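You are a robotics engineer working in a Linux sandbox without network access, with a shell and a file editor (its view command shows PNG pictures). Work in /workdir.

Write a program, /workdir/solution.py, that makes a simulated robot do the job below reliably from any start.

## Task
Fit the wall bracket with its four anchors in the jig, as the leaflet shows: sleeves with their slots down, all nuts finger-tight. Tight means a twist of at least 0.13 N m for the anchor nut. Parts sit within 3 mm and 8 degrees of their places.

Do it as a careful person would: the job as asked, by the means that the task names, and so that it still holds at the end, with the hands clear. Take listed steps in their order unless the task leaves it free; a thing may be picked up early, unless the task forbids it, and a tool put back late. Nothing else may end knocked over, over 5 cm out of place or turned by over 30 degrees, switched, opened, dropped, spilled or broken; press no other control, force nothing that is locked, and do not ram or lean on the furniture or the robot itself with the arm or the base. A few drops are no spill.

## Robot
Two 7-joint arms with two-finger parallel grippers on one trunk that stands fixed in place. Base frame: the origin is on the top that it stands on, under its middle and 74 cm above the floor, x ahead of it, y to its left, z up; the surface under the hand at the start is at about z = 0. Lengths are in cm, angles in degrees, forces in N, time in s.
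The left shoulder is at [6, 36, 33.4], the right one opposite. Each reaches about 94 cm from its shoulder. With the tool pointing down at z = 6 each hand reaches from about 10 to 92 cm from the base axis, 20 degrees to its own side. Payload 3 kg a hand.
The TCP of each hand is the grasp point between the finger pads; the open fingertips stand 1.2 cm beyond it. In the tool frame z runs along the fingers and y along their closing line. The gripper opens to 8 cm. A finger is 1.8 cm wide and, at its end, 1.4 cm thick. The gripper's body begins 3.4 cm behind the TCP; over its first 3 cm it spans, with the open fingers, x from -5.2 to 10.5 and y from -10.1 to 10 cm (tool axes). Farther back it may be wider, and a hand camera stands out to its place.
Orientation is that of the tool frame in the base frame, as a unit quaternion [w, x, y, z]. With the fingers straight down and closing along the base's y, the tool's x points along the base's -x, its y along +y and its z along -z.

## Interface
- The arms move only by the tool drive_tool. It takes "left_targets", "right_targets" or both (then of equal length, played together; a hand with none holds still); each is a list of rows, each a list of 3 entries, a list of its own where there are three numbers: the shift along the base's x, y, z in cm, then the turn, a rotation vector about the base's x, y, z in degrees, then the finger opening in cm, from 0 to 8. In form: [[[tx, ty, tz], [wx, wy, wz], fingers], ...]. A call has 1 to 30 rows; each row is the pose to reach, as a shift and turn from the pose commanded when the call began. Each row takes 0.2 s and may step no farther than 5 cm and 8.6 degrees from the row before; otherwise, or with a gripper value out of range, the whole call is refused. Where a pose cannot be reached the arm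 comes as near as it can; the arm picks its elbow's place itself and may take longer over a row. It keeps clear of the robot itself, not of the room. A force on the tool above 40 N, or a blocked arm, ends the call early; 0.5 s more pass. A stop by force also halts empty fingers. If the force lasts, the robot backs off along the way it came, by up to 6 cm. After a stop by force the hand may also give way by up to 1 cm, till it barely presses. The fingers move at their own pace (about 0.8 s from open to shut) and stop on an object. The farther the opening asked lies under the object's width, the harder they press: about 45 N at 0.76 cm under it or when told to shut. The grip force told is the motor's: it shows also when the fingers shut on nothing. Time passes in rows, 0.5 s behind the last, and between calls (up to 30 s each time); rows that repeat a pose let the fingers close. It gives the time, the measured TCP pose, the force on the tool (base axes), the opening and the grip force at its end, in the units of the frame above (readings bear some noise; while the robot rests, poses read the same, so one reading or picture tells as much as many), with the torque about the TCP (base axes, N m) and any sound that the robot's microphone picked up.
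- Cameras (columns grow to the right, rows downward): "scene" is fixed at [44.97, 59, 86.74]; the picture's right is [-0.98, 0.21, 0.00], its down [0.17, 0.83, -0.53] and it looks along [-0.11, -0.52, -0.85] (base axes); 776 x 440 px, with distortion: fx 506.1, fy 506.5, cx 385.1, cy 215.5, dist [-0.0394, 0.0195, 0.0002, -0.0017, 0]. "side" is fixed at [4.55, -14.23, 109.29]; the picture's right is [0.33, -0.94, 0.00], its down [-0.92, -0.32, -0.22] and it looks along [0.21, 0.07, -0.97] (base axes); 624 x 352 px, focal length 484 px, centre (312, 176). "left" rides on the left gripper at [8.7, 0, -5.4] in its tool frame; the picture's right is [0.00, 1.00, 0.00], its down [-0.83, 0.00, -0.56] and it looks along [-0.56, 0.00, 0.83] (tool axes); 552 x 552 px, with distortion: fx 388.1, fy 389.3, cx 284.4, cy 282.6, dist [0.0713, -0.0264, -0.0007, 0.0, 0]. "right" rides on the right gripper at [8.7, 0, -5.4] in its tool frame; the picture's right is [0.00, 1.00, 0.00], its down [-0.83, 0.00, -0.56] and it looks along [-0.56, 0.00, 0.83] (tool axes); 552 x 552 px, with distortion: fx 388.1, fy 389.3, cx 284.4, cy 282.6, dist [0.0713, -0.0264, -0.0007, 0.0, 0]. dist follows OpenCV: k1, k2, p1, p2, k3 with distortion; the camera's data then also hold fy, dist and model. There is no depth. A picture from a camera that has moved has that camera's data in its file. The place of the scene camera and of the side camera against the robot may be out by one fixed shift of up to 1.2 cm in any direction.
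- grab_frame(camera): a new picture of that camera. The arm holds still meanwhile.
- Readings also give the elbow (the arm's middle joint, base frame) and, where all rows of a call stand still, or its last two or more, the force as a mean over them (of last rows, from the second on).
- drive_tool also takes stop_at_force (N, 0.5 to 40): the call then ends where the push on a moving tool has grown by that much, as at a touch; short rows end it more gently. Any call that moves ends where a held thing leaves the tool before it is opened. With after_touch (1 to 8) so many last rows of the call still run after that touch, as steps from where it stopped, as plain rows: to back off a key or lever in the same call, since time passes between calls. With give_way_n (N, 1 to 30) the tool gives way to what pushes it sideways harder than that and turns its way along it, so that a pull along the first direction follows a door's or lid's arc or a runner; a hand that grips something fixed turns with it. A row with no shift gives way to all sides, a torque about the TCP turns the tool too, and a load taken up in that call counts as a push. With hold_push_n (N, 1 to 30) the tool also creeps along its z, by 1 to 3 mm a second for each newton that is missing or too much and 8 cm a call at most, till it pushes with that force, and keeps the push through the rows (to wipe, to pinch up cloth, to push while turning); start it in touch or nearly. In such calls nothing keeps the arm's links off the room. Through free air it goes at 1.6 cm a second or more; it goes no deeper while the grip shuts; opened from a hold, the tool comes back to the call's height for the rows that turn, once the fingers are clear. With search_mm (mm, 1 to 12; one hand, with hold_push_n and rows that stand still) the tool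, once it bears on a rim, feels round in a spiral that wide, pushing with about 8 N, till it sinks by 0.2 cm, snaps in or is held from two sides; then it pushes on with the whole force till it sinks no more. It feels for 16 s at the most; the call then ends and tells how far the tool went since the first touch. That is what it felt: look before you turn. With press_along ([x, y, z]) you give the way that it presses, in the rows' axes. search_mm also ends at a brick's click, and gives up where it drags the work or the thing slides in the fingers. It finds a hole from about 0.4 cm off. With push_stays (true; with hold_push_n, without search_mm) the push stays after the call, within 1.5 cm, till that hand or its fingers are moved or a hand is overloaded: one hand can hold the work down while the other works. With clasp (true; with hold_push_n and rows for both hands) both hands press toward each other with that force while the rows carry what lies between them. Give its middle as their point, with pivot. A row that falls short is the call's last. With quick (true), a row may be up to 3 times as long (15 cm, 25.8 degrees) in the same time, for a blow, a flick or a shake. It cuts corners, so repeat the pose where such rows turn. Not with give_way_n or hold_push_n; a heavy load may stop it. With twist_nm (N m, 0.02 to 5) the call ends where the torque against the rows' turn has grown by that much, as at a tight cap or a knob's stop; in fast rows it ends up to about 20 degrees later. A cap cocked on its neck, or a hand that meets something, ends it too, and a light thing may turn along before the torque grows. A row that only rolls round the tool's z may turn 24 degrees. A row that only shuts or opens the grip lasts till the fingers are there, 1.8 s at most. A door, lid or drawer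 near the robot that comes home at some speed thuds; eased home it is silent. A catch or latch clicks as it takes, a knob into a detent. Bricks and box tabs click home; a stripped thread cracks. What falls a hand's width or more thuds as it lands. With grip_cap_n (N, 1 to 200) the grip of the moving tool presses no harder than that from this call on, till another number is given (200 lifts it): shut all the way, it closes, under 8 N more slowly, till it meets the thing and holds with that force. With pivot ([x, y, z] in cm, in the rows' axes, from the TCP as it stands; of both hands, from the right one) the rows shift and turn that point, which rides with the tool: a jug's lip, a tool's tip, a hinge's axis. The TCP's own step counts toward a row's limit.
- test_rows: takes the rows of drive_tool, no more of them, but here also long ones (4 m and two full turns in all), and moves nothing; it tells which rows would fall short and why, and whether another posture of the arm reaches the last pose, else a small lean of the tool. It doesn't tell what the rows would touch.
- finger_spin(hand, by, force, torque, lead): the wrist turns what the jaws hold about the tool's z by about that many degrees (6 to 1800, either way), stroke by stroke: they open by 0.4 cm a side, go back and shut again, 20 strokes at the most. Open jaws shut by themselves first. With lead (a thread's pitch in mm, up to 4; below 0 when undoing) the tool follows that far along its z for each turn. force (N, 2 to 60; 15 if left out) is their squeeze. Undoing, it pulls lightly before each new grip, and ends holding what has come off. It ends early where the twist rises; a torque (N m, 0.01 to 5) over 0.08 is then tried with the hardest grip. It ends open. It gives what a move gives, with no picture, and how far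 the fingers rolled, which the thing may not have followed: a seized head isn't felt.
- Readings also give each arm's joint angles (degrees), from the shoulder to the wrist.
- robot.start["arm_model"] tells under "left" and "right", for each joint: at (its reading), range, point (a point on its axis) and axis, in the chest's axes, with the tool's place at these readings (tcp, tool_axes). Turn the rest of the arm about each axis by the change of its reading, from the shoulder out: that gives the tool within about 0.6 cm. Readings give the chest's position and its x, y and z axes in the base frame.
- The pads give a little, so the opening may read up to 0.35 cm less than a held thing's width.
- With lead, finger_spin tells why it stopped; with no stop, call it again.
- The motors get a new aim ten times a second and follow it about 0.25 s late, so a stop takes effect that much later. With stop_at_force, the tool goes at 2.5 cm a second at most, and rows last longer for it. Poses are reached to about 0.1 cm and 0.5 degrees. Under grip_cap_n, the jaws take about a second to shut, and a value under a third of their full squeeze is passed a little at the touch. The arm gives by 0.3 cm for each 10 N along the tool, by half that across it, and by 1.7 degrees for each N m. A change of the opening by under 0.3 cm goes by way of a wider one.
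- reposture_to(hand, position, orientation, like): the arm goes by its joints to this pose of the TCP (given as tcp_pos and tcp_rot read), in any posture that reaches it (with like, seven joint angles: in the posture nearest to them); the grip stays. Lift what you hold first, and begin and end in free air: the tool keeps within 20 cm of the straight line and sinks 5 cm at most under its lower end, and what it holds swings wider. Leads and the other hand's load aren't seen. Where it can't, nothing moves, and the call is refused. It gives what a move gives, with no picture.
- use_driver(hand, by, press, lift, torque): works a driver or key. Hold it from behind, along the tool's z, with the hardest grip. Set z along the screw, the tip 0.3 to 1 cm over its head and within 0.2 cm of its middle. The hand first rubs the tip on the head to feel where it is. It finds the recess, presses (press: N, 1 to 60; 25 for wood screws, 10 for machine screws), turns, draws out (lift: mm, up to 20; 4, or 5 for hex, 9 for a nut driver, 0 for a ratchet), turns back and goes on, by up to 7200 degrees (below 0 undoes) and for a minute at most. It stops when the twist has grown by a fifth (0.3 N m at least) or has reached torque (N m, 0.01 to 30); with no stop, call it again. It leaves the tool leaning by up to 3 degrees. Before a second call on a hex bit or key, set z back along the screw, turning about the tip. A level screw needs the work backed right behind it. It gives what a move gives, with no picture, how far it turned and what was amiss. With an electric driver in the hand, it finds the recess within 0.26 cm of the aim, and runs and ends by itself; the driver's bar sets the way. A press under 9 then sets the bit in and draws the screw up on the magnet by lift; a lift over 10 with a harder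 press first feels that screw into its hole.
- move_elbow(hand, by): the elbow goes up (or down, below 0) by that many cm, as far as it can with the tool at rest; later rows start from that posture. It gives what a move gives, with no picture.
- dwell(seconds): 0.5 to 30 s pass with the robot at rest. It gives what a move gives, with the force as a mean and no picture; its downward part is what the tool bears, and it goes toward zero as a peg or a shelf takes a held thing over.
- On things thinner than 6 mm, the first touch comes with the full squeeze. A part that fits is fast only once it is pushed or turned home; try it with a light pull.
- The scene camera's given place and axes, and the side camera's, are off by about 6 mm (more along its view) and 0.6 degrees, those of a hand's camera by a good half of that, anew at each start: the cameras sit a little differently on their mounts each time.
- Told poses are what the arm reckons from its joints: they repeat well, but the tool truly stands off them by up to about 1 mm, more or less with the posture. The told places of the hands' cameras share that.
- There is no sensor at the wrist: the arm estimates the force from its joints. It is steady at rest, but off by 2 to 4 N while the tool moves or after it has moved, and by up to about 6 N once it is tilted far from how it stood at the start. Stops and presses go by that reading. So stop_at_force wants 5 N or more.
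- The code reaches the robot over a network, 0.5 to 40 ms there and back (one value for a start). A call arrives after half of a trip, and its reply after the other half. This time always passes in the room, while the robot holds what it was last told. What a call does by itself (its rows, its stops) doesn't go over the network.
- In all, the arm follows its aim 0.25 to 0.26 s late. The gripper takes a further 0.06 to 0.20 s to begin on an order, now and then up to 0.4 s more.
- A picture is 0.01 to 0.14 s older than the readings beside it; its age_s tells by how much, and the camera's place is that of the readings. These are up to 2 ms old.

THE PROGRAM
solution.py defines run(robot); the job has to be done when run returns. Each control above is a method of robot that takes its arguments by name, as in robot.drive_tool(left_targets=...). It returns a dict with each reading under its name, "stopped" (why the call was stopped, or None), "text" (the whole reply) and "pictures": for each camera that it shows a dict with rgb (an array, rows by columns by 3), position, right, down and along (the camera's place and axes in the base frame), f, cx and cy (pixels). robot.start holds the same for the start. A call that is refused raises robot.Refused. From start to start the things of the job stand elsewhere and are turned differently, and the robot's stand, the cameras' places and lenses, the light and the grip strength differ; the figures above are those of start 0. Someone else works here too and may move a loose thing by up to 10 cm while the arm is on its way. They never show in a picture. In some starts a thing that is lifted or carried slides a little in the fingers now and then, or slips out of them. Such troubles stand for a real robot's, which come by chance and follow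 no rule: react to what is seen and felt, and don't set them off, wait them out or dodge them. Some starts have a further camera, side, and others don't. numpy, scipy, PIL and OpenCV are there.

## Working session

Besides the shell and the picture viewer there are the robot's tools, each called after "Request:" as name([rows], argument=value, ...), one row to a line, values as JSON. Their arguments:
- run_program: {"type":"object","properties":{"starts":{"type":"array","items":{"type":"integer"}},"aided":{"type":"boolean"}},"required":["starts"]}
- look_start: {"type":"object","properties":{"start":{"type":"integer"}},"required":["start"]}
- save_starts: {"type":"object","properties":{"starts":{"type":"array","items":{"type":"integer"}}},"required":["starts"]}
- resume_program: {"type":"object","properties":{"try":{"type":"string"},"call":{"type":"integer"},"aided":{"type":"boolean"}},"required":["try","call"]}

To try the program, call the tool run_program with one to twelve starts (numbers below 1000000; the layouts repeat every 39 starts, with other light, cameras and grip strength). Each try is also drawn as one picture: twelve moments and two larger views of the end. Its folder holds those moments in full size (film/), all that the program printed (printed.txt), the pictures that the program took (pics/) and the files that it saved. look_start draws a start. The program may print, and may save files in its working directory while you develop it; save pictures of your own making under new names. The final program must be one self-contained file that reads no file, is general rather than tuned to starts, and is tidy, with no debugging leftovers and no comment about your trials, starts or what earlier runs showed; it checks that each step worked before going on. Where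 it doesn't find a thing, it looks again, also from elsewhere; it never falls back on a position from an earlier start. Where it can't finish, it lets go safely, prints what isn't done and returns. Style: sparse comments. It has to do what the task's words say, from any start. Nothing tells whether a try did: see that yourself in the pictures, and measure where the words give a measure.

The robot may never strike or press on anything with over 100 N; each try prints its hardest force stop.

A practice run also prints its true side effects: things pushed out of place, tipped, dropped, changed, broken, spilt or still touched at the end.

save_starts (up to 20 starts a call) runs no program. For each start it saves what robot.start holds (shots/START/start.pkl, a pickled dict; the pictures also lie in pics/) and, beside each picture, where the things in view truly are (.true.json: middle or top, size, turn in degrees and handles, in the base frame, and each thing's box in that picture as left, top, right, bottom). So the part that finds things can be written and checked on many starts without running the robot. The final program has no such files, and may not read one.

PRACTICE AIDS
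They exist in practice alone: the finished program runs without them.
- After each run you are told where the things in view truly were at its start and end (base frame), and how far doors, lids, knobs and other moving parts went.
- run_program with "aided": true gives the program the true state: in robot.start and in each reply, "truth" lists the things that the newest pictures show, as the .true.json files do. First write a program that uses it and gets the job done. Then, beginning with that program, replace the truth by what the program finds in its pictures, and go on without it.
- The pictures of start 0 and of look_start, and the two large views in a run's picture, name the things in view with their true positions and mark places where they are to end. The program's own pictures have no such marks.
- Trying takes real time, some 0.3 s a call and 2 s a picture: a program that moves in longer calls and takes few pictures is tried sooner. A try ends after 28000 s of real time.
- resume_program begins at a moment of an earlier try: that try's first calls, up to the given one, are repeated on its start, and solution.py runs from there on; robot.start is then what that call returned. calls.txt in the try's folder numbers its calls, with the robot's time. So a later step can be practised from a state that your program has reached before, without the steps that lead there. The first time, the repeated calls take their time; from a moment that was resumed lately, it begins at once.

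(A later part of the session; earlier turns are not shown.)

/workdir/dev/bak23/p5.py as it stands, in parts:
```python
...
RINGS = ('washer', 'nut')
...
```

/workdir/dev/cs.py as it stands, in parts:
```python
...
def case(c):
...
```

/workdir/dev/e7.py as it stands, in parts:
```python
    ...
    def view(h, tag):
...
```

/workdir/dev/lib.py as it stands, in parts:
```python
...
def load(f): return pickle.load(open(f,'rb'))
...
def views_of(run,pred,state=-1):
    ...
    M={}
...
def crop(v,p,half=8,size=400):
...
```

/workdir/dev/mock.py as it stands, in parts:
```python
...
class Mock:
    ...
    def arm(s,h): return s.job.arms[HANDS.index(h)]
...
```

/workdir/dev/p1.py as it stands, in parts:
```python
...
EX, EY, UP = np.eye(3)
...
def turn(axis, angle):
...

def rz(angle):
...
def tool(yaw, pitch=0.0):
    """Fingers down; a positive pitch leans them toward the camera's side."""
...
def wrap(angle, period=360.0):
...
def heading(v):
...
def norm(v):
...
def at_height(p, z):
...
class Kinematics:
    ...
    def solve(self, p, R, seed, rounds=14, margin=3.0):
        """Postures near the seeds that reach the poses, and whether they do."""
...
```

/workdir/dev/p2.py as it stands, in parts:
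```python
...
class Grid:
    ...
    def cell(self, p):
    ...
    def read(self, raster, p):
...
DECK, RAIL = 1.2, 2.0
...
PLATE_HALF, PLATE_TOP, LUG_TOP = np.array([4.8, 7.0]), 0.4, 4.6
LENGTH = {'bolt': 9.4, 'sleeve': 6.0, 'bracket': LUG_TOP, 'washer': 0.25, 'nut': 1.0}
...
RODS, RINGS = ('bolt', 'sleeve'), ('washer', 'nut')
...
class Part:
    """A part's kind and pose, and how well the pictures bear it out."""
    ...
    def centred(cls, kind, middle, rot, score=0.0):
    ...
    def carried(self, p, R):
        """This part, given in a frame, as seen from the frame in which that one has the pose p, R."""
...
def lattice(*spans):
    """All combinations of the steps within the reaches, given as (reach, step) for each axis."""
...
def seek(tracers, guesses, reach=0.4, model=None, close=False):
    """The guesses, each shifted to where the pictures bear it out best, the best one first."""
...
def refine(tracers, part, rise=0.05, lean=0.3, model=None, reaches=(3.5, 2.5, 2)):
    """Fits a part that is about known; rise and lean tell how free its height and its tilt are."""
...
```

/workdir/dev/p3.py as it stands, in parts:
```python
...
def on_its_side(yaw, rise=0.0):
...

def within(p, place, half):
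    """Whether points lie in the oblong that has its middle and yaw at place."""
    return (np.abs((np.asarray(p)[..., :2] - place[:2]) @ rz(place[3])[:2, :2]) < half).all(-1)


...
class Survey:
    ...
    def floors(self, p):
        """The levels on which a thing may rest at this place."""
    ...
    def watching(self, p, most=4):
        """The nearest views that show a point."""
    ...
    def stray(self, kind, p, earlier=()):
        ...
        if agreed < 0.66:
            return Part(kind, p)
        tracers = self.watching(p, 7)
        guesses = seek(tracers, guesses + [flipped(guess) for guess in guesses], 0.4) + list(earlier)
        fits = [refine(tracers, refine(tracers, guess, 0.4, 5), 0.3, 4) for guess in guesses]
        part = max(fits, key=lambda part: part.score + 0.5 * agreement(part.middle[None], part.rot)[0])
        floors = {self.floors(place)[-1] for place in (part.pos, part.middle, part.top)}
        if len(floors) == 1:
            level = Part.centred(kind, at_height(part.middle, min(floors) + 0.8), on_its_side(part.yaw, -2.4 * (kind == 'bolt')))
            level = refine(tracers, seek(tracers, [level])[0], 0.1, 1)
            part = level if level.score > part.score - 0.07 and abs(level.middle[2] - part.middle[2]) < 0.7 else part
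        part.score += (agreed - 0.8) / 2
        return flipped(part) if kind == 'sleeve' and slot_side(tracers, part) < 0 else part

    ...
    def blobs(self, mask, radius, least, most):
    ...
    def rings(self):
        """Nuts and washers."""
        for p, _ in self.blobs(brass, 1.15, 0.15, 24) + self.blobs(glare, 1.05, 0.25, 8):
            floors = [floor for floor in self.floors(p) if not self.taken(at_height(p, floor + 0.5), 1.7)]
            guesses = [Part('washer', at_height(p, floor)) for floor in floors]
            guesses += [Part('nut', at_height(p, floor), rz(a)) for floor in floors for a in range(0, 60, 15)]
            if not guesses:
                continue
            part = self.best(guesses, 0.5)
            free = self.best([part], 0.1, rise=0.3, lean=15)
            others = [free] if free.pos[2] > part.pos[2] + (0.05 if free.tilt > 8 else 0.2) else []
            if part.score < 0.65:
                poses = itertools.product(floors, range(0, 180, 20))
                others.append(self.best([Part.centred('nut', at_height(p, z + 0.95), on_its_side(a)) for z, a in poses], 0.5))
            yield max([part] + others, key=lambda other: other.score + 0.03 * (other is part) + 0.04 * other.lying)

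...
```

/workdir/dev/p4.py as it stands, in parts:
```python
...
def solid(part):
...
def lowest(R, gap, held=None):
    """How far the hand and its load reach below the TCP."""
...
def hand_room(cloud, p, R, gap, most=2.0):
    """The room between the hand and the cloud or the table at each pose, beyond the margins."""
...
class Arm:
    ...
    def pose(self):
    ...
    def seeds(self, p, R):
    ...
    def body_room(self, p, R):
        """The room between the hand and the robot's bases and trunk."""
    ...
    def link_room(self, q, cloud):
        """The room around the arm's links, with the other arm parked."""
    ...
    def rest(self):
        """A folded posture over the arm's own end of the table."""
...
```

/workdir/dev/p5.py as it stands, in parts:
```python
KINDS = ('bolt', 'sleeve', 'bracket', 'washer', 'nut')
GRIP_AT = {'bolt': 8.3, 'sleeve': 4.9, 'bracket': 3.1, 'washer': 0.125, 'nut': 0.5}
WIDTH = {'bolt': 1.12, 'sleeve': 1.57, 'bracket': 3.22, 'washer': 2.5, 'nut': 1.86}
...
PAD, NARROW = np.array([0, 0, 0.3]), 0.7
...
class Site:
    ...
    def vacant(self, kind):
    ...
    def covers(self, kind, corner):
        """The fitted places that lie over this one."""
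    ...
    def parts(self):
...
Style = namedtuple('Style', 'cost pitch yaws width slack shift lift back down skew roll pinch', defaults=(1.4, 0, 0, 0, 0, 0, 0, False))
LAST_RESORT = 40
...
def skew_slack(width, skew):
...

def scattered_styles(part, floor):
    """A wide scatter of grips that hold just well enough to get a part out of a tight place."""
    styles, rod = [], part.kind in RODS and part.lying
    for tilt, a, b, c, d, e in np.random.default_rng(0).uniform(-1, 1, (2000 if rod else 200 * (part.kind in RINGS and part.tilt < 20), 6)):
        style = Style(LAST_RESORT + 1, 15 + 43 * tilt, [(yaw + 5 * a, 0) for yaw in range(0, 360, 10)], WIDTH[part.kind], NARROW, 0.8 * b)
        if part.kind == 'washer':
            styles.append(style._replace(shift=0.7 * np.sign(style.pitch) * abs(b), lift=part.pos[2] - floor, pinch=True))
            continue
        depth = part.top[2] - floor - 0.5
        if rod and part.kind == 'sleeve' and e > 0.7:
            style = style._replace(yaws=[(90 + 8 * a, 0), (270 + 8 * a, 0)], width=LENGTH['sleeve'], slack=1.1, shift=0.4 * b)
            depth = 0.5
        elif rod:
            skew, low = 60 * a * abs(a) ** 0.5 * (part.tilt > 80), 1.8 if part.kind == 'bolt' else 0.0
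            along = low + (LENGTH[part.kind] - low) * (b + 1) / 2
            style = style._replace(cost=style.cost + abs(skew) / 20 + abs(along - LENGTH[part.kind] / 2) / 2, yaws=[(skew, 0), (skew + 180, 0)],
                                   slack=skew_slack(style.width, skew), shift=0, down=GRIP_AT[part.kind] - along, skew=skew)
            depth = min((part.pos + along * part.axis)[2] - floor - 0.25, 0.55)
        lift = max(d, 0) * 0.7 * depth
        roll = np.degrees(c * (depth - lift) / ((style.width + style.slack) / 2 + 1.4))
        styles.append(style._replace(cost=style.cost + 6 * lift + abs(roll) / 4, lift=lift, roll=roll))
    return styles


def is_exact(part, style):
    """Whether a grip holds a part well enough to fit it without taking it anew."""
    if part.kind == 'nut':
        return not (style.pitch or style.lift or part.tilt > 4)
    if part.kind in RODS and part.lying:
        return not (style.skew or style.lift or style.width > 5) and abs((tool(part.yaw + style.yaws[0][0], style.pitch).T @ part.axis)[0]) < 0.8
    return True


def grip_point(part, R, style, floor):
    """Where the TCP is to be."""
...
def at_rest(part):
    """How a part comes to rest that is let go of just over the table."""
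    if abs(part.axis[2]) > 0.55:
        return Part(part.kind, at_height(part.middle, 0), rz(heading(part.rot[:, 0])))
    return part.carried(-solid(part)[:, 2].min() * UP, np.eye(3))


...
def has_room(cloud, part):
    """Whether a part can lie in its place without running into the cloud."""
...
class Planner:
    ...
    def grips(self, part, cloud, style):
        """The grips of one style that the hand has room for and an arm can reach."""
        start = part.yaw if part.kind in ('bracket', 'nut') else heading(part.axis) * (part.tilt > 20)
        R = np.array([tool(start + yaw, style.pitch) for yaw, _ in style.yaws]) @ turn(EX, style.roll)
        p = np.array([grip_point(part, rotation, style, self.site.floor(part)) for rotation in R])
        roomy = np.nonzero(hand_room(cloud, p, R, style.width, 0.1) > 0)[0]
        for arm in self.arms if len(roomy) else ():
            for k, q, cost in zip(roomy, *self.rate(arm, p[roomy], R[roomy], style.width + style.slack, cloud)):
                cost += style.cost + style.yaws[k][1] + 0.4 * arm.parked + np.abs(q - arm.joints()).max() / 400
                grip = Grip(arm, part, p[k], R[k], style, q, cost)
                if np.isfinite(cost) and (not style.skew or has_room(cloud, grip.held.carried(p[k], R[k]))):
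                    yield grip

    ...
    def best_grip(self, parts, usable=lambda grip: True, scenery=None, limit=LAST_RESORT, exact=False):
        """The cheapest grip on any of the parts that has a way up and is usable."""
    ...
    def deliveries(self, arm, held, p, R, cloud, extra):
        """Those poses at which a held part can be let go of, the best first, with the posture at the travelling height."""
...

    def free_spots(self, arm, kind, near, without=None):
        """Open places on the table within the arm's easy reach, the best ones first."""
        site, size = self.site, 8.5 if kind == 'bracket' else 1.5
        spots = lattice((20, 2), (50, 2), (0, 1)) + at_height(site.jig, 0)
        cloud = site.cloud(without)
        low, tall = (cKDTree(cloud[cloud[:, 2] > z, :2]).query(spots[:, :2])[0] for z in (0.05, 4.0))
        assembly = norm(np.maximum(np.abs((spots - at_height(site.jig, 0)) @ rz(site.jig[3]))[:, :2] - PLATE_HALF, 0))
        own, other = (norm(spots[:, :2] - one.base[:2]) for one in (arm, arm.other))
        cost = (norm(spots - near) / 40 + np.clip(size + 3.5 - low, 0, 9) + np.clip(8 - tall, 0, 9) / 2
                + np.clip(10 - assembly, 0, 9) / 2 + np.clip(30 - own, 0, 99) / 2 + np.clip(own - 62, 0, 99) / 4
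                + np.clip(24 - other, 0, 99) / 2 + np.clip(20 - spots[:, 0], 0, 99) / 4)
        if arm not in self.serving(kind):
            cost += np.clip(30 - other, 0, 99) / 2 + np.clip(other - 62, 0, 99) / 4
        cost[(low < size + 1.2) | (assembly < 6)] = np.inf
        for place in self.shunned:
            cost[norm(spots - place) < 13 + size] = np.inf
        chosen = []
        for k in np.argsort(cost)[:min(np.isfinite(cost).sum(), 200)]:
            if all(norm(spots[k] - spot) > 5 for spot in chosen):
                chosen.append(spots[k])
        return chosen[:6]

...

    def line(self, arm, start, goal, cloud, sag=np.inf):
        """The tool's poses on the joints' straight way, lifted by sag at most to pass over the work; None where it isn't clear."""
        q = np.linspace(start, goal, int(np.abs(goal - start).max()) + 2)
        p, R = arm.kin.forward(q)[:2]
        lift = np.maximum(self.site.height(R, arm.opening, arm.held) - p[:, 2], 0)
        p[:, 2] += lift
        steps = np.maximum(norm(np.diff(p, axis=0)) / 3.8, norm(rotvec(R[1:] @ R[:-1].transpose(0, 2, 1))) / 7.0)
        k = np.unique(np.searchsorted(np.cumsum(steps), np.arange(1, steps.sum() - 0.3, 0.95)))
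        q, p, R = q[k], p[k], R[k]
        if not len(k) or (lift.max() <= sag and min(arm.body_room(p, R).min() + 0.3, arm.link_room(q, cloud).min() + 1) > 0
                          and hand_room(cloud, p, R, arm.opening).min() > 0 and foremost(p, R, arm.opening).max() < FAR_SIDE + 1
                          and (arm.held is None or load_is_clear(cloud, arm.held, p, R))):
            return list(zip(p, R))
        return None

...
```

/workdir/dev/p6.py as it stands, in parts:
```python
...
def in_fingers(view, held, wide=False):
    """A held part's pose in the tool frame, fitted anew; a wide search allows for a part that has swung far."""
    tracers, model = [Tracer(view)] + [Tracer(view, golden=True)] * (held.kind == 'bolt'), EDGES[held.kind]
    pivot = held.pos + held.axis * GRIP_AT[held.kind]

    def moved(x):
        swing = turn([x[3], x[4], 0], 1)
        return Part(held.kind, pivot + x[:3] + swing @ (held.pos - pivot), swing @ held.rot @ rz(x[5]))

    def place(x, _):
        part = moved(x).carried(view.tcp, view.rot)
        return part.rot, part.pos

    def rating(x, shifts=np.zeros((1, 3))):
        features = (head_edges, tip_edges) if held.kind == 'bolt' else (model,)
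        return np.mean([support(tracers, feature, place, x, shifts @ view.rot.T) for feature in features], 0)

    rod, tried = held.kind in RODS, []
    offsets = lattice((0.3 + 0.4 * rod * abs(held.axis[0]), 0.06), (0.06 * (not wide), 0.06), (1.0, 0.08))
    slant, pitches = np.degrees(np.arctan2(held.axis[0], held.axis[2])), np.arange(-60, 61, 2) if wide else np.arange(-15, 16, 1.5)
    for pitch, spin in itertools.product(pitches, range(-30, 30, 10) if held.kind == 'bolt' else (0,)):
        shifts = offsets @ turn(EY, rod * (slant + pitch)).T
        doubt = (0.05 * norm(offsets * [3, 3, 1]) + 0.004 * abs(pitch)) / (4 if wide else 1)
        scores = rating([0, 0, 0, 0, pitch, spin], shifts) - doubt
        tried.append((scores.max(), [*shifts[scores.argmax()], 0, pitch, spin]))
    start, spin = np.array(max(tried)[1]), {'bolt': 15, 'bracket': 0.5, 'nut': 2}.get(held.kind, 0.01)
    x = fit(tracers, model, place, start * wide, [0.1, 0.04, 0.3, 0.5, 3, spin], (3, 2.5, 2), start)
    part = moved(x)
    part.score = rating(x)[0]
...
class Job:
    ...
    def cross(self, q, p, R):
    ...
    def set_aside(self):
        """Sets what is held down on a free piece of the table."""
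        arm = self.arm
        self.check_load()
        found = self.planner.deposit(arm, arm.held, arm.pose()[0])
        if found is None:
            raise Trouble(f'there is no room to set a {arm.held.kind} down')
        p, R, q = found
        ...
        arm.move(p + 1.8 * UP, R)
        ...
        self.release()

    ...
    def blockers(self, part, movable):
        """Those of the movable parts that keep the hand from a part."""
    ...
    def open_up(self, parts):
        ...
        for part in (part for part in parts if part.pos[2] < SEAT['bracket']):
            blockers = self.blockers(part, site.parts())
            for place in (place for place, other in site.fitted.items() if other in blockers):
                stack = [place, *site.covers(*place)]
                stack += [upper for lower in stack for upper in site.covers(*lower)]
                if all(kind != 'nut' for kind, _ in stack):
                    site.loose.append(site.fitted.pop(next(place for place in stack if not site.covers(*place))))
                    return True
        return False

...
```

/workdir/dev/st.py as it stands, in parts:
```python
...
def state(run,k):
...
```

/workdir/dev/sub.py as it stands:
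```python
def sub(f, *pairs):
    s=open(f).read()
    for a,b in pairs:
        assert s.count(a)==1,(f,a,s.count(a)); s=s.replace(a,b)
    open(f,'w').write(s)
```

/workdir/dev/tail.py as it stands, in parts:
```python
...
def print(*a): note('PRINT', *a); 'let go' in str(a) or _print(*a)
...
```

```bash
cd /workdir/dev; cat > ed4.py <<'E'
from sub import sub
import re
s=open('p5.py').read()
a=s.index("    def free_spots("); b=s.index("    def line(self")
s=s[:a]+'''    def free_spots(self, arm, size, near, without, shared):
        """Open places on the table within the arm's easy reach, and if shared within the other's too; the best ones first."""
        site = self.site
        spots = lattice((20, 2), (50, 2), (0, 1)) + at_height(site.jig, 0)
        cloud = site.cloud(without)
        low, tall = (cKDTree(cloud[cloud[:, 2] > z, :2]).query(spots[:, :2])[0] for z in (0.05, 4.0))
        assembly = norm(np.maximum(np.abs((spots - at_height(site.jig, 0)) @ rz(site.jig[3]))[:, :2] - PLATE_HALF, 0))
        own, other = (norm(spots[:, :2] - one.base[:2]) for one in (arm, arm.other))
        cost = (norm(spots - near) / 40 + np.clip(size + 3.5 - low, 0, 9) + np.clip(8 - tall, 0, 9) / 2
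                + np.clip(10 - assembly, 0, 9) / 2 + np.clip(30 - own, 0, 99) / 2 + np.clip(own - 62, 0, 99) / 4
                + np.clip(24 - other, 0, 99) / 2 + np.clip(20 - spots[:, 0], 0, 99) / 4)
        if shared:
            cost += np.clip(30 - other, 0, 99) / 2 + np.clip(other - 62, 0, 99) / 4
        cost[(low < size + 1.2) | (assembly < 6)] = np.inf
        for place in self.shunned:
            cost[norm(spots - place) < 13 + size] = np.inf
        chosen = []
        for k in np.argsort(cost)[:min(np.isfinite(cost).sum(), 250)]:
            if all(norm(spots[k] - spot) > 5 for spot in chosen):
                chosen.append(spots[k])
        return chosen[:8]

    def placings(self, arm, held, pitches, near, without, flat):
        """For one free spot after another, ways to set a held part down at one of the pitches, each with the part at rest."""
        R = np.array([tool(yaw, pitch) for pitch in pitches for yaw in range(0, 360, 30)])
        drop = np.maximum(lowest(R, WIDTH[held.kind] + 0.8) + 0.08, -(R[:, 2] @ solid(held).T).min(1))
        size = 8.5 if held.kind == 'bracket' else max(1.5, flat * LENGTH[held.kind] / 2)
        cloud = self.site.cloud(without)
        for spot in self.free_spots(arm, size, near, without, not flat and arm not in self.serving(held.kind)):
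            p = np.c_[spot[:2] - (R @ held.middle)[:, :2], drop]
            for found in itertools.islice(self.deliveries(arm, held, p, R, cloud, np.repeat(list(pitches.values()), 12)), 8 if flat else 1):
                yield found, at_rest(held.carried(*found[:2]))

    def deposit(self, arm, held, near, without=None):
        """Where and how to set a held part down, as upright as the hand can turn it, so that it is easy to take again."""
        site, ring, serving = self.site, held.kind in RINGS, self.serving(held.kind)
        natural = wrap(np.degrees(np.arctan2(held.axis[0], -held.axis[2])), 180 if ring else 360)
        attitudes = [({pitch: 2 + abs(pitch - natural) / 15 for pitch in (-25, -12, 0, 25, 45) if ring} | {natural: 0}, False)]
        if abs(held.axis[1]) > 0.7:
            attitudes = [({0: 0}, True)]
        elif abs(natural) > 30 and held.kind in RODS:
            attitudes += [({wrap(natural + 90, 180): 0}, True)]
        later = site.assembly(held.kind) + [part for part in site.loose if part is not without and KINDS.index(part.kind) > KINDS.index(held.kind)]
        best, limit = None, 8.0
        for pitches, flat in attitudes:
            for found, part in self.placings(arm, held, pitches, near, without, flat):
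                again = self.best_grip([part], lambda grip: part.lying or grip.arm in serving, later, limit, exact=part.kind in RODS)
                if again and again.cost < 1.4 + 1.2 * (part.kind == 'washer'):
                    return found
                if again or not best:
                    best, limit = found, again.cost if again else limit
            if limit < 4:
                break
        return best

'''+s[b:]
a=s.index("def scattered_styles("); b=s.index("def is_exact(")
s=s[:a]+'''def scattered_styles(part, floor):
    """A wide scatter of grips that hold just well enough to get a part out of a tight place."""
    styles, kind = [], part.kind
    count = 0 if kind == 'bracket' or kind in RODS and not part.lying else 2000 if kind in RODS else 600 if part.tilt > 20 else 200
    for lean, a, b, c, d, e in np.random.default_rng(0).uniform(-1, 1, (count, 6)):
        style = Style(LAST_RESORT + 1, 15 + 43 * lean, [(yaw + 5 * a, 0) for yaw in range(0, 360, 10)], WIDTH[kind], NARROW, 0.8 * b)
        depth = min(part.middle[2] - floor, 0.5)
        if part.lying and e > {'sleeve': 0.7, 'nut': 0}.get(kind, 1):
            style = style._replace(yaws=[(90 + 8 * a, 0), (270 + 8 * a, 0)], width=LENGTH[kind], slack=1.1, shift=0.4 * b)
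        elif kind in RODS:
            skew, low = 60 * a * abs(a) ** 0.5 * (part.tilt > 80), 1.8 if kind == 'bolt' else 0.0
            along, width = (0.3, 1.95) if kind == 'bolt' and e > 0.85 else (low + (LENGTH[kind] - low) * (b + 1) / 2, style.width)
            style = Style(style.cost + abs(skew) / 20 + abs(along - LENGTH[kind] / 2) / 2, style.pitch, [(skew, 0), (skew + 180, 0)],
                          width, skew_slack(width, skew), down=GRIP_AT[kind] - along, skew=skew)
            depth = min((part.pos + along * part.axis)[2] - floor - 0.25, 0.55)
        elif part.tilt > 20:
            style = style._replace(yaws=[(20 * a, 0), (180 + 20 * a, 0)], width=max(style.width, 2.1), shift=0.5 * b)
        elif kind == 'washer':
            style, depth = style._replace(shift=0.7 * np.sign(style.pitch) * abs(b), lift=part.pos[2] - floor, pinch=True), 0
        lift = max(d, 0) * 0.7 * depth
        roll = np.degrees(c * (depth - lift) / ((style.width + style.slack) / 2 + 1.4))
        styles.append(style._replace(cost=style.cost + 6 * lift + abs(roll) / 4, lift=style.lift + lift, roll=roll))
    return styles


'''+s[b:]
open('p5.py','w').write(s)
sub('p6.py',
("""    pivot = held.pos + held.axis * GRIP_AT[held.kind]
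""","""    pivot = held.pos + held.axis * ((PAD - held.pos) @ held.axis if held.kind in RODS else GRIP_AT[held.kind])
"""),
("""    slant, pitches = np.degrees(np.arctan2(held.axis[0], held.axis[2])), np.arange(-60, 61, 2) if wide else np.arange(-15, 16, 1.5)
""","""    slant, sagging = np.degrees(np.arctan2(held.axis[0], held.axis[2])), -np.sign(np.cross(EY, held.pos - pivot) @ view.rot[2])
    pitches = sagging * np.arange(0, 71, 2) if wide else np.arange(-15, 16, 1.5)
"""),
("a wide search allows for a part that has swung far.","a wide search allows for a bolt whose head has sagged far."),
("""            blockers = self.blockers(part, site.parts())
            for place in (place for place, other in site.fitted.items() if other in blockers):
                stack = [place, *site.covers(*place)]
                stack += [upper for lower in stack for upper in site.covers(*lower)]
                if all(kind != 'nut' for kind, _ in stack):
                    site.loose.append(site.fitted.pop(next(place for place in stack if not site.covers(*place))))
                    return True
""","""            blockers = self.blockers(part, site.parts())
            stack = [place for place, other in site.fitted.items() if other in blockers]
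            for _ in range(2):
                stack += [upper for lower in stack for upper in site.covers(*lower)]
            if stack and all(kind != 'nut' for kind, _ in stack):
                site.loose.append(site.fitted.pop(next(place for place in stack if not site.covers(*place))))
                return True
"""),
("""        found = self.planner.deposit(arm, arm.held, arm.pose()[0])
        if found is None:
""","""        anyhow = self.planner.placings(arm, arm.held, {0: 0, 25: 1}, arm.pose()[0], None, True)
        found = self.planner.deposit(arm, arm.held, arm.pose()[0]) or next(anyhow, [None])[0]
        if found is None:
"""))
E
python3 ed4.py; cat > d1.py <<'E'
from st import *
def show(job,part,limit=LAST_RESORT):
    P=job.planner; t=time.time(); g=P.best_grip([part],limit=limit); print(part,g and (g.arm.hand,' '.join('%s %.1f'%kv for kv in g.style._asdict().items() if kv[0]!='yaws' and kv[1])),'%.1fs'%(time.time()-t))
    if g:
        t=time.time(); f=P.deposit(g.arm,g.held,g.p,part); print('   deposit',f and at_rest(g.held.carried(*f[:2])),'%.1fs'%(time.time()-t))
if __name__=='__main__':
    job=state('025_start543',25); show(job,[p for p in job.site.loose if p.kind=='bolt'][0])
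    job=state('025_start514',40); show(job,job.site.loose[2]); show(job,job.site.loose[2],np.inf)
    R=load('../runs/025_start533/record.pkl')['states']; job=state('025_start533',len(R)-2); b=[p for p in job.site.loose if p.kind=='bolt'][0]; show(job,b,np.inf)
    R=load('../runs/025_start514/record.pkl')['states']
    for k in range(len(R)):
        job=state('025_start514',k); w=[p for p in job.site.loose if p.kind=='washer' and 20<p.tilt<30]
        if w and len(job.site.vacant('washer'))==1: show(job,w[0]); show(job,w[0],np.inf); break
E
python3 d1.py; grep -n "sagging" p6.py
```

```text
<bolt [16.04  4.04  1.09] y-120 t90 s0.00> ('right', 'cost 4.6 pitch 25.0 width 1.1 slack 1.4 down 1.0') 0.2s
   deposit <bolt [ 28.01 -57.99   1.08] y-150 t90 s0.00> 0.5s
<nut [36.23 -4.91  0.94] y79 t90 s0.46> None 0.0s
<nut [36.23 -4.91  0.94] y79 t90 s0.46> ('left', 'cost 41.7 pitch 42.7 width 2.1 slack 0.7 shift -0.5 roll -2.8') 1.1s
   deposit <nut [ 38.99 -11.07   0.5 ] y-2 t0 s0.00> 0.2s
<bolt [17.84 37.61  2.58] y147 t115 s0.57> None 3.7s
<washer [ 26.68 -14.7    1.53] y-2 t23 s0.65> None 0.1s
<washer [ 26.68 -14.7    1.53] y-2 t23 s0.65> ('left', 'cost 42.4 pitch 21.2 width 2.5 slack 0.7 shift 0.3 lift 0.2 roll -0.1') 1.4s
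   deposit <washer [ 34.99 -19.07   0.12] y157 t0 s0.00> 0.3s
31:    slant, sagging = np.degrees(np.arctan2(held.axis[0], held.axis[2])), -np.sign(np.cross(EY, held.pos - pivot) @ view.rot[2])
32:    pitches = sagging * np.arange(0, 71, 2) if wide else np.arange(-15, 16, 1.5)
```

```bash
cd /workdir/dev; cat > ed5.py <<'E'
from sub import sub
sub('p5.py',("width, skew_slack(width, skew), down=GRIP_AT[kind] - along, skew=skew)","width, skew_slack(width, skew), back=0.6 * max(d, 0) * (not level), down=GRIP_AT[kind] - along, skew=skew)"),
("60 * a * abs(a) ** 0.5 * (part.tilt > 80), 1.8","a * abs(a) ** 0.5 * (60 if level else 20), 1.8"),
("    styles, kind = [], part.kind\n","    styles, kind, level = [], part.kind, abs(part.axis[2]) < 0.17\n"))
sub('p6.py',("np.cross(EY, held.pos - pivot)","np.cross(EY, held.middle - pivot)"))
E
python3 ed5.py; cat > d2.py <<'E'
from d1 import *
R=load('../runs/025_start533/record.pkl')['states']; job=state('025_start533',len(R)-2); b=[p for p in job.site.loose if p.kind=='bolt'][0]; show(job,b,np.inf)
P=job.planner; cloud=job.site.cloud(b); n=[0,0,0,0]
for s in scattered_styles(b,0):
    R=np.array([tool(b.yaw+y,s.pitch) for y,_ in s.yaws])@turn(EX,s.roll); p=np.array([grip_point(b,r,s,0) for r in R])
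    h=hand_room(cloud,p,R,s.width+s.slack,.1)>0; bd=job.arms[0].body_room(p,R)>0; n[0]+=h.sum(); n[1]+=bd.sum(); n[2]+=(h&bd).sum()
    for k in np.nonzero(h&bd)[0][:1]:
        if n[3]<8: a=job.arms[1]; q,ok=a.kin.solve(p[k:k+1],R[k:k+1],a.seeds(p[k:k+1],R[k:k+1]),24); print(round(s.pitch),round(s.yaws[k][0]),round(s.down,1),ok,q,a.link_room(q,cloud)); n[3]+=1
print(n)
E
python3 d2.py; sed -n 1,94p p3.py; sed -n '/def views_of/,/^def crop/p' lib.py; cat mkcases.py t_all.py
```

```text
<bolt [17.84 37.61  2.58] y147 t115 s0.57> None 4.2s
52 198 8.0 [ True] [[62.33 65.45  6.66 62.99 46.58 73.18 56.38]] [7.04]
36 192 8.0 [ True] [[65.44 57.17  7.32 75.24 36.73 56.36 66.65]] [7.14]
-27 0 8.0 [ True] [[ 64.02  50.53  13.27  90.39  28.84  31.06 -98.16]] [4.66]
50 161 8.0 [ True] [[45.66 55.96 35.63 95.64 62.87 15.83 55.64]] [3.57]
-18 0 8.0 [ True] [[ 69.57  49.9    7.87  89.69  18.67  31.64 -87.28]] [3.19]
34 187 8.0 [ True] [[60.17 52.38 16.52 88.68 36.71 34.48 67.49]] [6.07]
-26 10 8.0 [ True] [[  66.96   52.89    8.84   83.7    28.41   42.11 -105.91]] [4.49]
47 189 8.0 [ True] [[58.38 56.18 14.56 81.62 47.59 50.13 57.33]] [7.34]
[np.int64(2163), np.int64(242), np.int64(37), 8]


def brightness(image):
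    return image.mean(-1)


def tints(image):
    """Yellowness and redness, free of the brightness."""
    r, g, b = np.moveaxis(image, -1, 0)
    total = r + g + b + 40
    return (r + g - 2 * b) / total, 2 * (r - g) / total


def mean_over(raster, kernel):
    return cv2.filter2D(raster, -1, (kernel / kernel.sum()).astype(np.float32), borderType=cv2.BORDER_REPLICATE)


def band(grid, inner, outer, toward=None):
    """A ring kernel, or a quarter of it."""
    n = int(outer * grid.scale + 1.5)
    offsets = np.moveaxis(np.mgrid[-n:n + 1, -n:n + 1], 0, -1)
    r = norm(offsets)
    kernel = np.clip(r - inner * grid.scale + (0.5 if inner else 1), 0, 1) * np.clip(outer * grid.scale - r + 0.5, 0, 1)
    return kernel if toward is None else kernel * (np.abs(wrap(heading(offsets) - toward)) <= 45)


def oblong(grid, half, yaw, reach, middle=(0, 0)):
    n = int(reach * grid.scale + 1.5)
    local = np.moveaxis(np.mgrid[-n:n + 1, -n:n + 1], 0, -1) @ rz(yaw)[:2, :2] - np.multiply(middle, grid.scale)
    return np.clip(np.multiply(half, grid.scale) - np.abs(local) + 0.5, 0, 1).prod(-1)


def peaks(grid, raster, least, apart, most=12):
    top = (raster == maximum_filter(raster, int(2 * apart * grid.scale) | 1)) & (raster > least)
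    cells = []
    for cell in sorted(np.argwhere(top), key=lambda c: -raster[tuple(c)]):
        if len(cells) < most and all(norm(cell - other) > apart * grid.scale for other in cells):
            cells.append(cell)
    return [(grid.place(c), tuple(c)) for c in cells]


def mosaic(views, grid, z):
    """The median picture of the level z."""
    stack = np.array([np.where(valid[..., None] > 0, image, 999).astype(np.int16)
                      for image, valid in (v.flatten(grid, z) for v in views)])
    stack.sort(0)
    count = (stack[..., 0] < 999).sum(0)
    middle = [np.take_along_axis(stack, k[None, ..., None], 0)[0] for k in (np.maximum(count - 1, 0) // 2, count // 2 % len(views))]
    return np.where(count[..., None] > 0, (middle[0] + middle[1]) / 2, 0).astype(np.float32)


def find_jig(view):
    """The jig by its four dark rings: x, y, z, yaw and a score."""
    grid = Grid([8, -45], [60, 50], 4)
    image, valid = view.flatten(grid, SOCKET_TOP - 0.3)
    light = np.log(brightness(image) + 10)
    outside = np.min([mean_over(light, band(grid, 2.2, 2.7, a)) for a in range(0, 360, 90)], 0)
    rings = np.clip(outside - mean_over(light, band(grid, 1.2, 1.7)), 0, 0.7) * cv2.erode(valid, np.ones((13, 13)))
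    places = grid.places()
    best = (None, 0)
    for yaw in range(-90, 90, 3):
        score = np.sort([grid.read(rings, places + (rz(yaw) @ c)[:2]) for c in CORNERS], 0)[:3].mean(0)
        if score.max() > best[1]:
            best = np.r_[places.reshape(-1, 2)[score.argmax()], 0, yaw], score.max()
    return best


def brass(image):
    yellow, red = tints(image)
    return np.clip((yellow - np.maximum(red, 0) - 0.15) / 0.15, 0, 1)


def glare(image):
    return np.clip((image[..., 0] - 170) / 30, 0, 1)


def steel(image):
    return np.clip(image[..., 2] - image[..., 0], 12, 55) / 22


def radial(grid, raster, radius, soft):
    """How evenly a raster rises outward across a circle, from -1 to 1."""
    slope = np.gradient(cv2.GaussianBlur(raster, (0, 0), 0.6))
    size, kernel = np.hypot(*slope) + soft, band(grid, radius - 0.09, radius + 0.09)
    out = unit(np.moveaxis(np.indices(kernel.shape) - len(kernel) // 2, 0, -1))
    return sum(cv2.filter2D(s / size, -1, (kernel * out[..., k] / kernel.sum()).astype(np.float32)) for k, s in enumerate(slope))


def sweep(yaws, response):
    """The best response over the yaws at each cell, and its yaw."""
    responses = np.array([response(yaw) for yaw in yaws])
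    return responses.max(0), np.array(yaws)[responses.argmax(0)]


def views_of(run,pred,state=-1):
    d='/workdir/runs/'+run; r=load(d+'/record.pkl'); st=r['states'][state][1]
    fs=sorted([f for f in glob.glob(f'{d}/pics/*.png') if not os.path.basename(f).startswith('000_')],key=lambda f:int(os.path.basename(f).split('_')[0]))
    M={}
    for h,a in zip(HANDS,st['arms']): M[h]=Mount(); M[h].offset,M[h].gain=a['offset'].copy(),a['gain']
    return st,[(p,View(dict(p['pic'],rgb=cv2.imread(f)[...,::-1].copy()),p['tcp'],p['gap'],M[p['hand']])) for p,f in zip(r['pics'],fs) if pred(p)]
def runs(n): return [d.split('/')[-1] for d in sorted(glob.glob(f'/workdir/runs/{n}*'))]
def plain_views(run, lo=0, hi=99999, M=None, gap=2.5):
    M=M or {h:Mount() for h in HANDS}; out=[]
    for f in sorted(glob.glob(f'/workdir/runs/{run}/pics/*.png'),key=lambda f:int(os.path.basename(f).split('_')[0])):
        n,h=os.path.basename(f)[:-4].split('_'); n=int(n)
        if h in HANDS and lo<=n<=hi and n>0:
            p=json.load(open(f[:-4]+'.json')); p['rgb']=cv2.imread(f)[...,::-1].copy()
            rot=Rotation.from_matrix(np.array([p['right'],p['down'],p['along']]).T@CAMERA_AXES.T).as_matrix()
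            v=View(p,np.array(p['position'])-rot@CAMERA_AT,gap,M[h]); v.n=n; v.hand=h; out.append(v)
    return out
def crop(v,p,half=8,size=400):
from lib import *
C=[]
for run in sum((runs(n) for n in sys.argv[2:]),[]):
    r=load(f'/workdir/runs/{run}/record.pkl')
    groups=[]
    for i,p in enumerate(r['pics']):
        if 'survey' in p['by'] or 'views_around' in p['by']:
            close='views_around' in p['by']
            if not groups or groups[-1][-1][0]!=i-1 or (not close and groups[-1][-1][1]): groups.append([])
            groups[-1].append((i,close))
    seen=set()
    for g in groups:
        call=r['pics'][g[-1][0]]['call']
        nxt=[k for k,(_,s) in enumerate(r['states']) if s['calls']>=call]
        if not nxt: continue
        st=r['states'][nxt[0]][1]
        T=[]
        for i,_ in g:
            for t in r['pics'][i]['truth'] or []:
                if t['name'] in NAME and not any(o['name']==t['name'] and norm(np.subtract(o['centre'],t['centre']))<.3 for o in T): T.append(t)
        C.append(dict(run=run,state=nxt[0],far=[r['pics'][i]['call'] for i,c in g if not c],close=[r['pics'][i]['call'] for i,c in g if c],truth=T))
        print(len(C)-1,run,C[-1]['far'][0],len(C[-1]['far']),len(C[-1]['close']),len(st['fitted']),len(T),[(t['name'].split()[-1],t['centre'],t['tilt']) for t in T if t['tilt']>5])
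pickle.dump(C,open(sys.argv[1],'wb'))
from cs import *
C=load(sys.argv[1]); ims=[]
for i in map(int,sys.argv[2:]):
    c=C[i]; t0=time.time(); S,fitted,close=case(c)
    w={k:(1 if k=='bracket' else 4)-sum(p.kind==k for p in fitted) for k in KINDS}
    if not os.environ.get('RINGS'): w['nut']=w['washer']=0
    S.find_parts(fitted,w); far={}
    for part in [p for p in S.parts[len(fitted):] if p.kind in RODS and p.tilt>6]:
        mine=[Tracer(v) for v in close if norm(v.tcp[:2]-part.middle[:2])<8]
        if mine:
            S.relocate(part,mine); far[S.parts[-1]]=part
    o=[]
    def err(p):
        d,t=nearest(c,p); return d,(p.tilt-t['tilt'] if t else 0)
    for p in S.parts[len(fitted):]:
        d,dt=err(p)
        if p in far or d>.35 and d<90 or abs(dt)>4 and p.kind not in RINGS: o.append('%s%s d%.2f dt%.0f'%('!! ' if d>.45 or abs(dt)>6 else '',p,d,dt)+(' (far d%.2f dt%.0f s%.2f)'%(*err(far[p]),far[p].score) if p in far else ''))
    if w["nut"]==0 and sum(p.kind=="bolt" for p in S.parts)<4: o.append("MISSING")
    print(i,c['run'][-3:],'%.0fs'%(time.time()-t0),{k:n for k,n in w.items() if n} or '',*o,flush=True)
```

```bash
cd /workdir/dev; cat > ed6.py <<'E'
from sub import sub
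sub('p5.py',
("and (not style.skew or has_room(cloud, grip.held.carried(p[k], R[k]))):","and (not style.skew or abs(part.axis[2]) > 0.17 or has_room(cloud, grip.held.carried(p[k], R[k]))):"),
("""    if abs(part.axis[2]) > 0.55:
        return Part(part.kind, at_height(part.middle, 0), rz(heading(part.rot[:, 0])))
    return part.carried(-solid(part)[:, 2].min() * UP, np.eye(3))
""","""    if abs(part.axis[2]) > (0.9 if part.kind in RODS else 0.55):
        return Part(part.kind, at_height(part.middle, 0), rz(heading(part.rot[:, 0])))
    return laid(part.kind, part.middle, heading(part.axis))
"""),
("""            attitudes += [({wrap(natural + 90, 180): 0}, True)]
""","""            level = wrap(natural + 90, 180)
            attitudes += [({level: 0} | {np.clip(level, -24, 55): 3 for _ in range(-45 < level < 80 and not -24 < level < 55)}, True)]
"""))
sub('p5.py',("""            attitudes += [({level: 0} | {np.clip(level, -24, 55): 3 for _ in range(-45 < level < 80 and not -24 < level < 55)}, True)]
""","""            attitudes += [({np.clip(level, -24, 55): 3, level: 0}, True)] * bool(-45 < level < 80)
"""))
sub('p3.py',
("""def within(""","""def laid(kind, p, yaw, floor=0.0):
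    \"\"\"A bolt, sleeve or nut on its side.\"\"\"
    return Part.centred(kind, at_height(p, floor + (0.8 if kind in RODS else 0.95)), on_its_side(yaw, -2.4 * (kind == 'bolt')))


def within("""),
("""            level = Part.centred(kind, at_height(part.middle, min(floors) + 0.8), on_its_side(part.yaw, -2.4 * (kind == 'bolt')))
            level = refine(tracers, seek(tracers, [level])[0], 0.1, 1)
""","""            level = refine(tracers, seek(tracers, [laid(kind, part.middle, part.yaw, min(floors))])[0], 0.1, 1)
"""),
("""                poses = itertools.product(floors, range(0, 180, 20))
                others.append(self.best([Part.centred('nut', at_height(p, z + 0.95), on_its_side(a)) for z, a in poses], 0.5))
""","""                others.append(self.best([laid('nut', p, yaw, floor) for floor in floors for yaw in range(0, 180, 20)], 0.5))
"""))
E
python3 ed6.py; python3 d2.py | head -2; cat cs.py; python3 mkcases.py all25.pkl 025 | grep "start523\|start514" | cut -c1-150
```

```text
<bolt [17.84 37.61  2.58] y147 t115 s0.57> ('right', 'cost 44.6 pitch -11.7 width 1.9 slack 0.8 lift 0.2 back 0.2 down 8.0 skew -2.2 roll -1.4') 3.6s
   deposit <bolt [ 35.99 -42.03   0.8 ] y90 t92 s0.00> 1.2s
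from lib import *
import lib
lib.VERBOSE=False
def case(c):
    st,V=views_of(c['run'],lambda p:p['call'] in c['far']+c['close'],c['state'])
    far=[v for p,v in V if p['call'] in c['far']]; close=[v for p,v in V if p['call'] in c['close']]
    jig=st['jig']; S=Survey(far,[-4,jig[1]-63],[66,jig[1]+63],jig,BASES)
    fitted=[Part(*p) for p in st['fitted'].values()]
    return S,fitted,close
def nearest(c,part):
    T=[t for t in c['truth'] if NAME[t['name']]==part.kind]
    if not T: return 99,None
    t=min(T,key=lambda t:norm(t['centre']-part.middle)); return norm(t['centre']-part.middle),t
8 025_start514 40 14 0 0 16 []
9 025_start514 80 14 0 0 16 []
10 025_start514 143 14 0 0 16 []
11 025_start514 193 14 3 0 16 [('bolt', [34.1, 7.3, 2.0], 109)]
12 025_start514 352 14 3 3 16 [('bolt', [17.5, 13.7, 0.8], 92)]
13 025_start514 540 14 0 7 16 []
14 025_start514 669 14 0 10 16 [('washer', [26.7, -14.6, 1.8], 23)]
15 025_start514 753 14 0 12 16 [('washer', [26.7, -14.6, 1.8], 23)]
16 025_start514 889 14 0 14 16 []
17 025_start514 963 14 0 13 16 []
18 025_start514 1047 14 0 11 16 []
19 025_start514 1099 14 0 11 16 [('washer', [34.6, -14.9, 0.1], 180)]
20 025_start514 1180 14 0 13 16 [('washer', [23.7, 8.2, 9.3], 180)]
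21 025_start514 1219 14 0 13 16 [('washer', [23.7, 8.2, 9.3], 180)]
22 025_start514 1275 14 0 12 16 [('washer', [23.7, 8.2, 9.3], 180)]
23 025_start514 1334 14 0 12 16 [('washer', [23.7, 8.2, 9.3], 180), ('washer', [30.3, -2.3, 10.3], 38)]
24 025_start514 1404 14 0 12 16 [('washer', [23.7, 8.2, 9.3], 180), ('washer', [38.4, -11.8, 0.1], 180)]
25 025_start514 1468 14 0 13 16 [('washer', [23.7, 8.2, 9.3], 180), ('washer', [30.2, -2.1, 9.3], 180)]
26 025_start514 1529 14 0 12 16 [('washer', [23.7, 8.2, 9.3], 180), ('washer', [38.9, -11.0, 0.1], 180)]
27 025_start514 1588 14 0 13 16 [('washer', [23.7, 8.2, 9.3], 180), ('washer', [30.2, -2.2, 9.3], 180)]
28 025_start514 1627 14 0 13 16 [('washer', [23.7, 8.2, 9.3], 180), ('washer', [30.2, -2.2, 9.3], 180)]
38 025_start523 42 14 0 0 16 []
39 025_start523 113 14 0 0 16 []
40 025_start523 189 14 0 1 16 []
41 025_start523 270 14 3 2 16 [('bolt', [24.5, 31.6, 3.9], 94)]
42 025_start523 403 14 0 4 16 []
43 025_start523 480 14 3 5 16 [('sleeve', [20.7, 17.7, 0.8], 90)]
44 025_start523 589 14 3 6 16 [('sleeve', [29.8, -5.8, 0.8], 90)]
45 025_start523 671 14 3 7 16 [('sleeve', [29.5, -5.2, 0.8], 90)]
46 025_start523 754 70 0 0 16 []
```

```bash
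cd /workdir/dev; sed -n '/^def crop/,$p' lib.py | head -30; cat > d3.py <<'E'
from cs import *
C=load('all25.pkl'); c=C[20]; S,fitted,_=case(c); p=np.array([32.8,.9,1.3])
print(S.floors(p[:2]),[ (q.round(1)) for q,_ in S.blobs(brass,1.15,.15,24) if norm(q-S.jig[:2])<14])
print(S.best([Part('washer',at_height(p,DECK))],.5),[t.view.pos for t in S.watching(p,6)])
i,j=S.grid.cell(p).astype(int); ims=[cv2.resize(S.level(z)[i-45:i+45,j-45:j+45][::-1,::-1].clip(0,255).astype(np.uint8),(300,300)) for z in (.7,1.4)]
ims+=[cv2.resize(crop(t.view,p,6,300),(300,300)) for t in S.watching(p,4)]
st,V=views_of('025_start523',lambda p:730<p['call']<754 ,-1); print([(p['call'],p['by'][-2:]) for p,v in V])
ims+=[cv2.resize(v.rgb,(300,300)) for p,v in V][-3:]
c=C[46]; c['far']=c['far'][:14]; S,_,_=case(c); p=np.array([33.1,15.9]); i,j=S.grid.cell(p).astype(int)
ims+=[cv2.resize(S.level(z)[i-75:i+75,j-75:j+75][::-1,::-1].clip(0,255).astype(np.uint8),(300,300)) for z in (.7,6,11.)]
ims+=[np.zeros_like(ims[0])]*(-len(ims)%6)
cv2.imwrite('v.png',np.vstack([np.hstack(ims[k:k+6]) for k in range(0,len(ims),6)])[...,::-1])
E
python3 d3.py
```

```text
def crop(v,p,half=8,size=400):
    c=v.project(np.array(p,float)); k=size/(2*half*v.focal[0]/norm(v.pos-p))
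    im=cv2.warpAffine(u8(v.image()*1.2),np.array([[k,0,size/2-k*c[0]],[0,k,size/2-k*c[1]]]),(size,size),flags=cv2.INTER_CUBIC)
    cv2.putText(im,str(getattr(v,'n','')),(5,18),0,.6,(255,255,0),2); return im
def plain_surveys(run):
    """the surveys of a run of the final build: jig, list of view lists"""
    V=plain_views(run,gap=8.0); jig=find_jig(V[0])[0]; J=[]
    for v in V: v.high=abs(v.pos[2]-40)<.25
    first=next(v.n for v in V[1:] if v.high)
    for h in HANDS:
        W=[v for v in V[1:] if v.hand==h and v.n<first]; jig=calibrate(W,jig)[0]; J.append(jig)
    S=[[]]
    for v in V:
        v.update()
        if v.high: S[-1].append(v)
        elif S[-1]: S.append([])
        if len(S[-1])==14: S.append([])
    for h in HANDS: balance([v for v in S[0] if v.hand==h])
    for s in S[1:]:
        for v in s: v.gap=2.6
    return np.mean(J,0),[s for s in S if s]
[0.0, 1.2] [array([36.3, -4.9]), array([16. ,  4.3])]
<washer [32.91  0.79  1.3 ] y-0 t0 s0.33> [array([40.77,  3.07, 40.04]), array([23.81,  3.01, 40.03]), array([ 40.93, -13.  ,  40.07]), array([ 24.  , -12.9 ,  40.03]), array([40.77, 19.12, 39.98]), array([23.86, 19.04, 40.05])]
[(732, ['pick', 'approach']), (734, ['pick', 'approach']), (747, ['inspect', 'views_of']), (749, ['inspect', 'views_of']), (751, ['inspect', 'views_of'])]
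```

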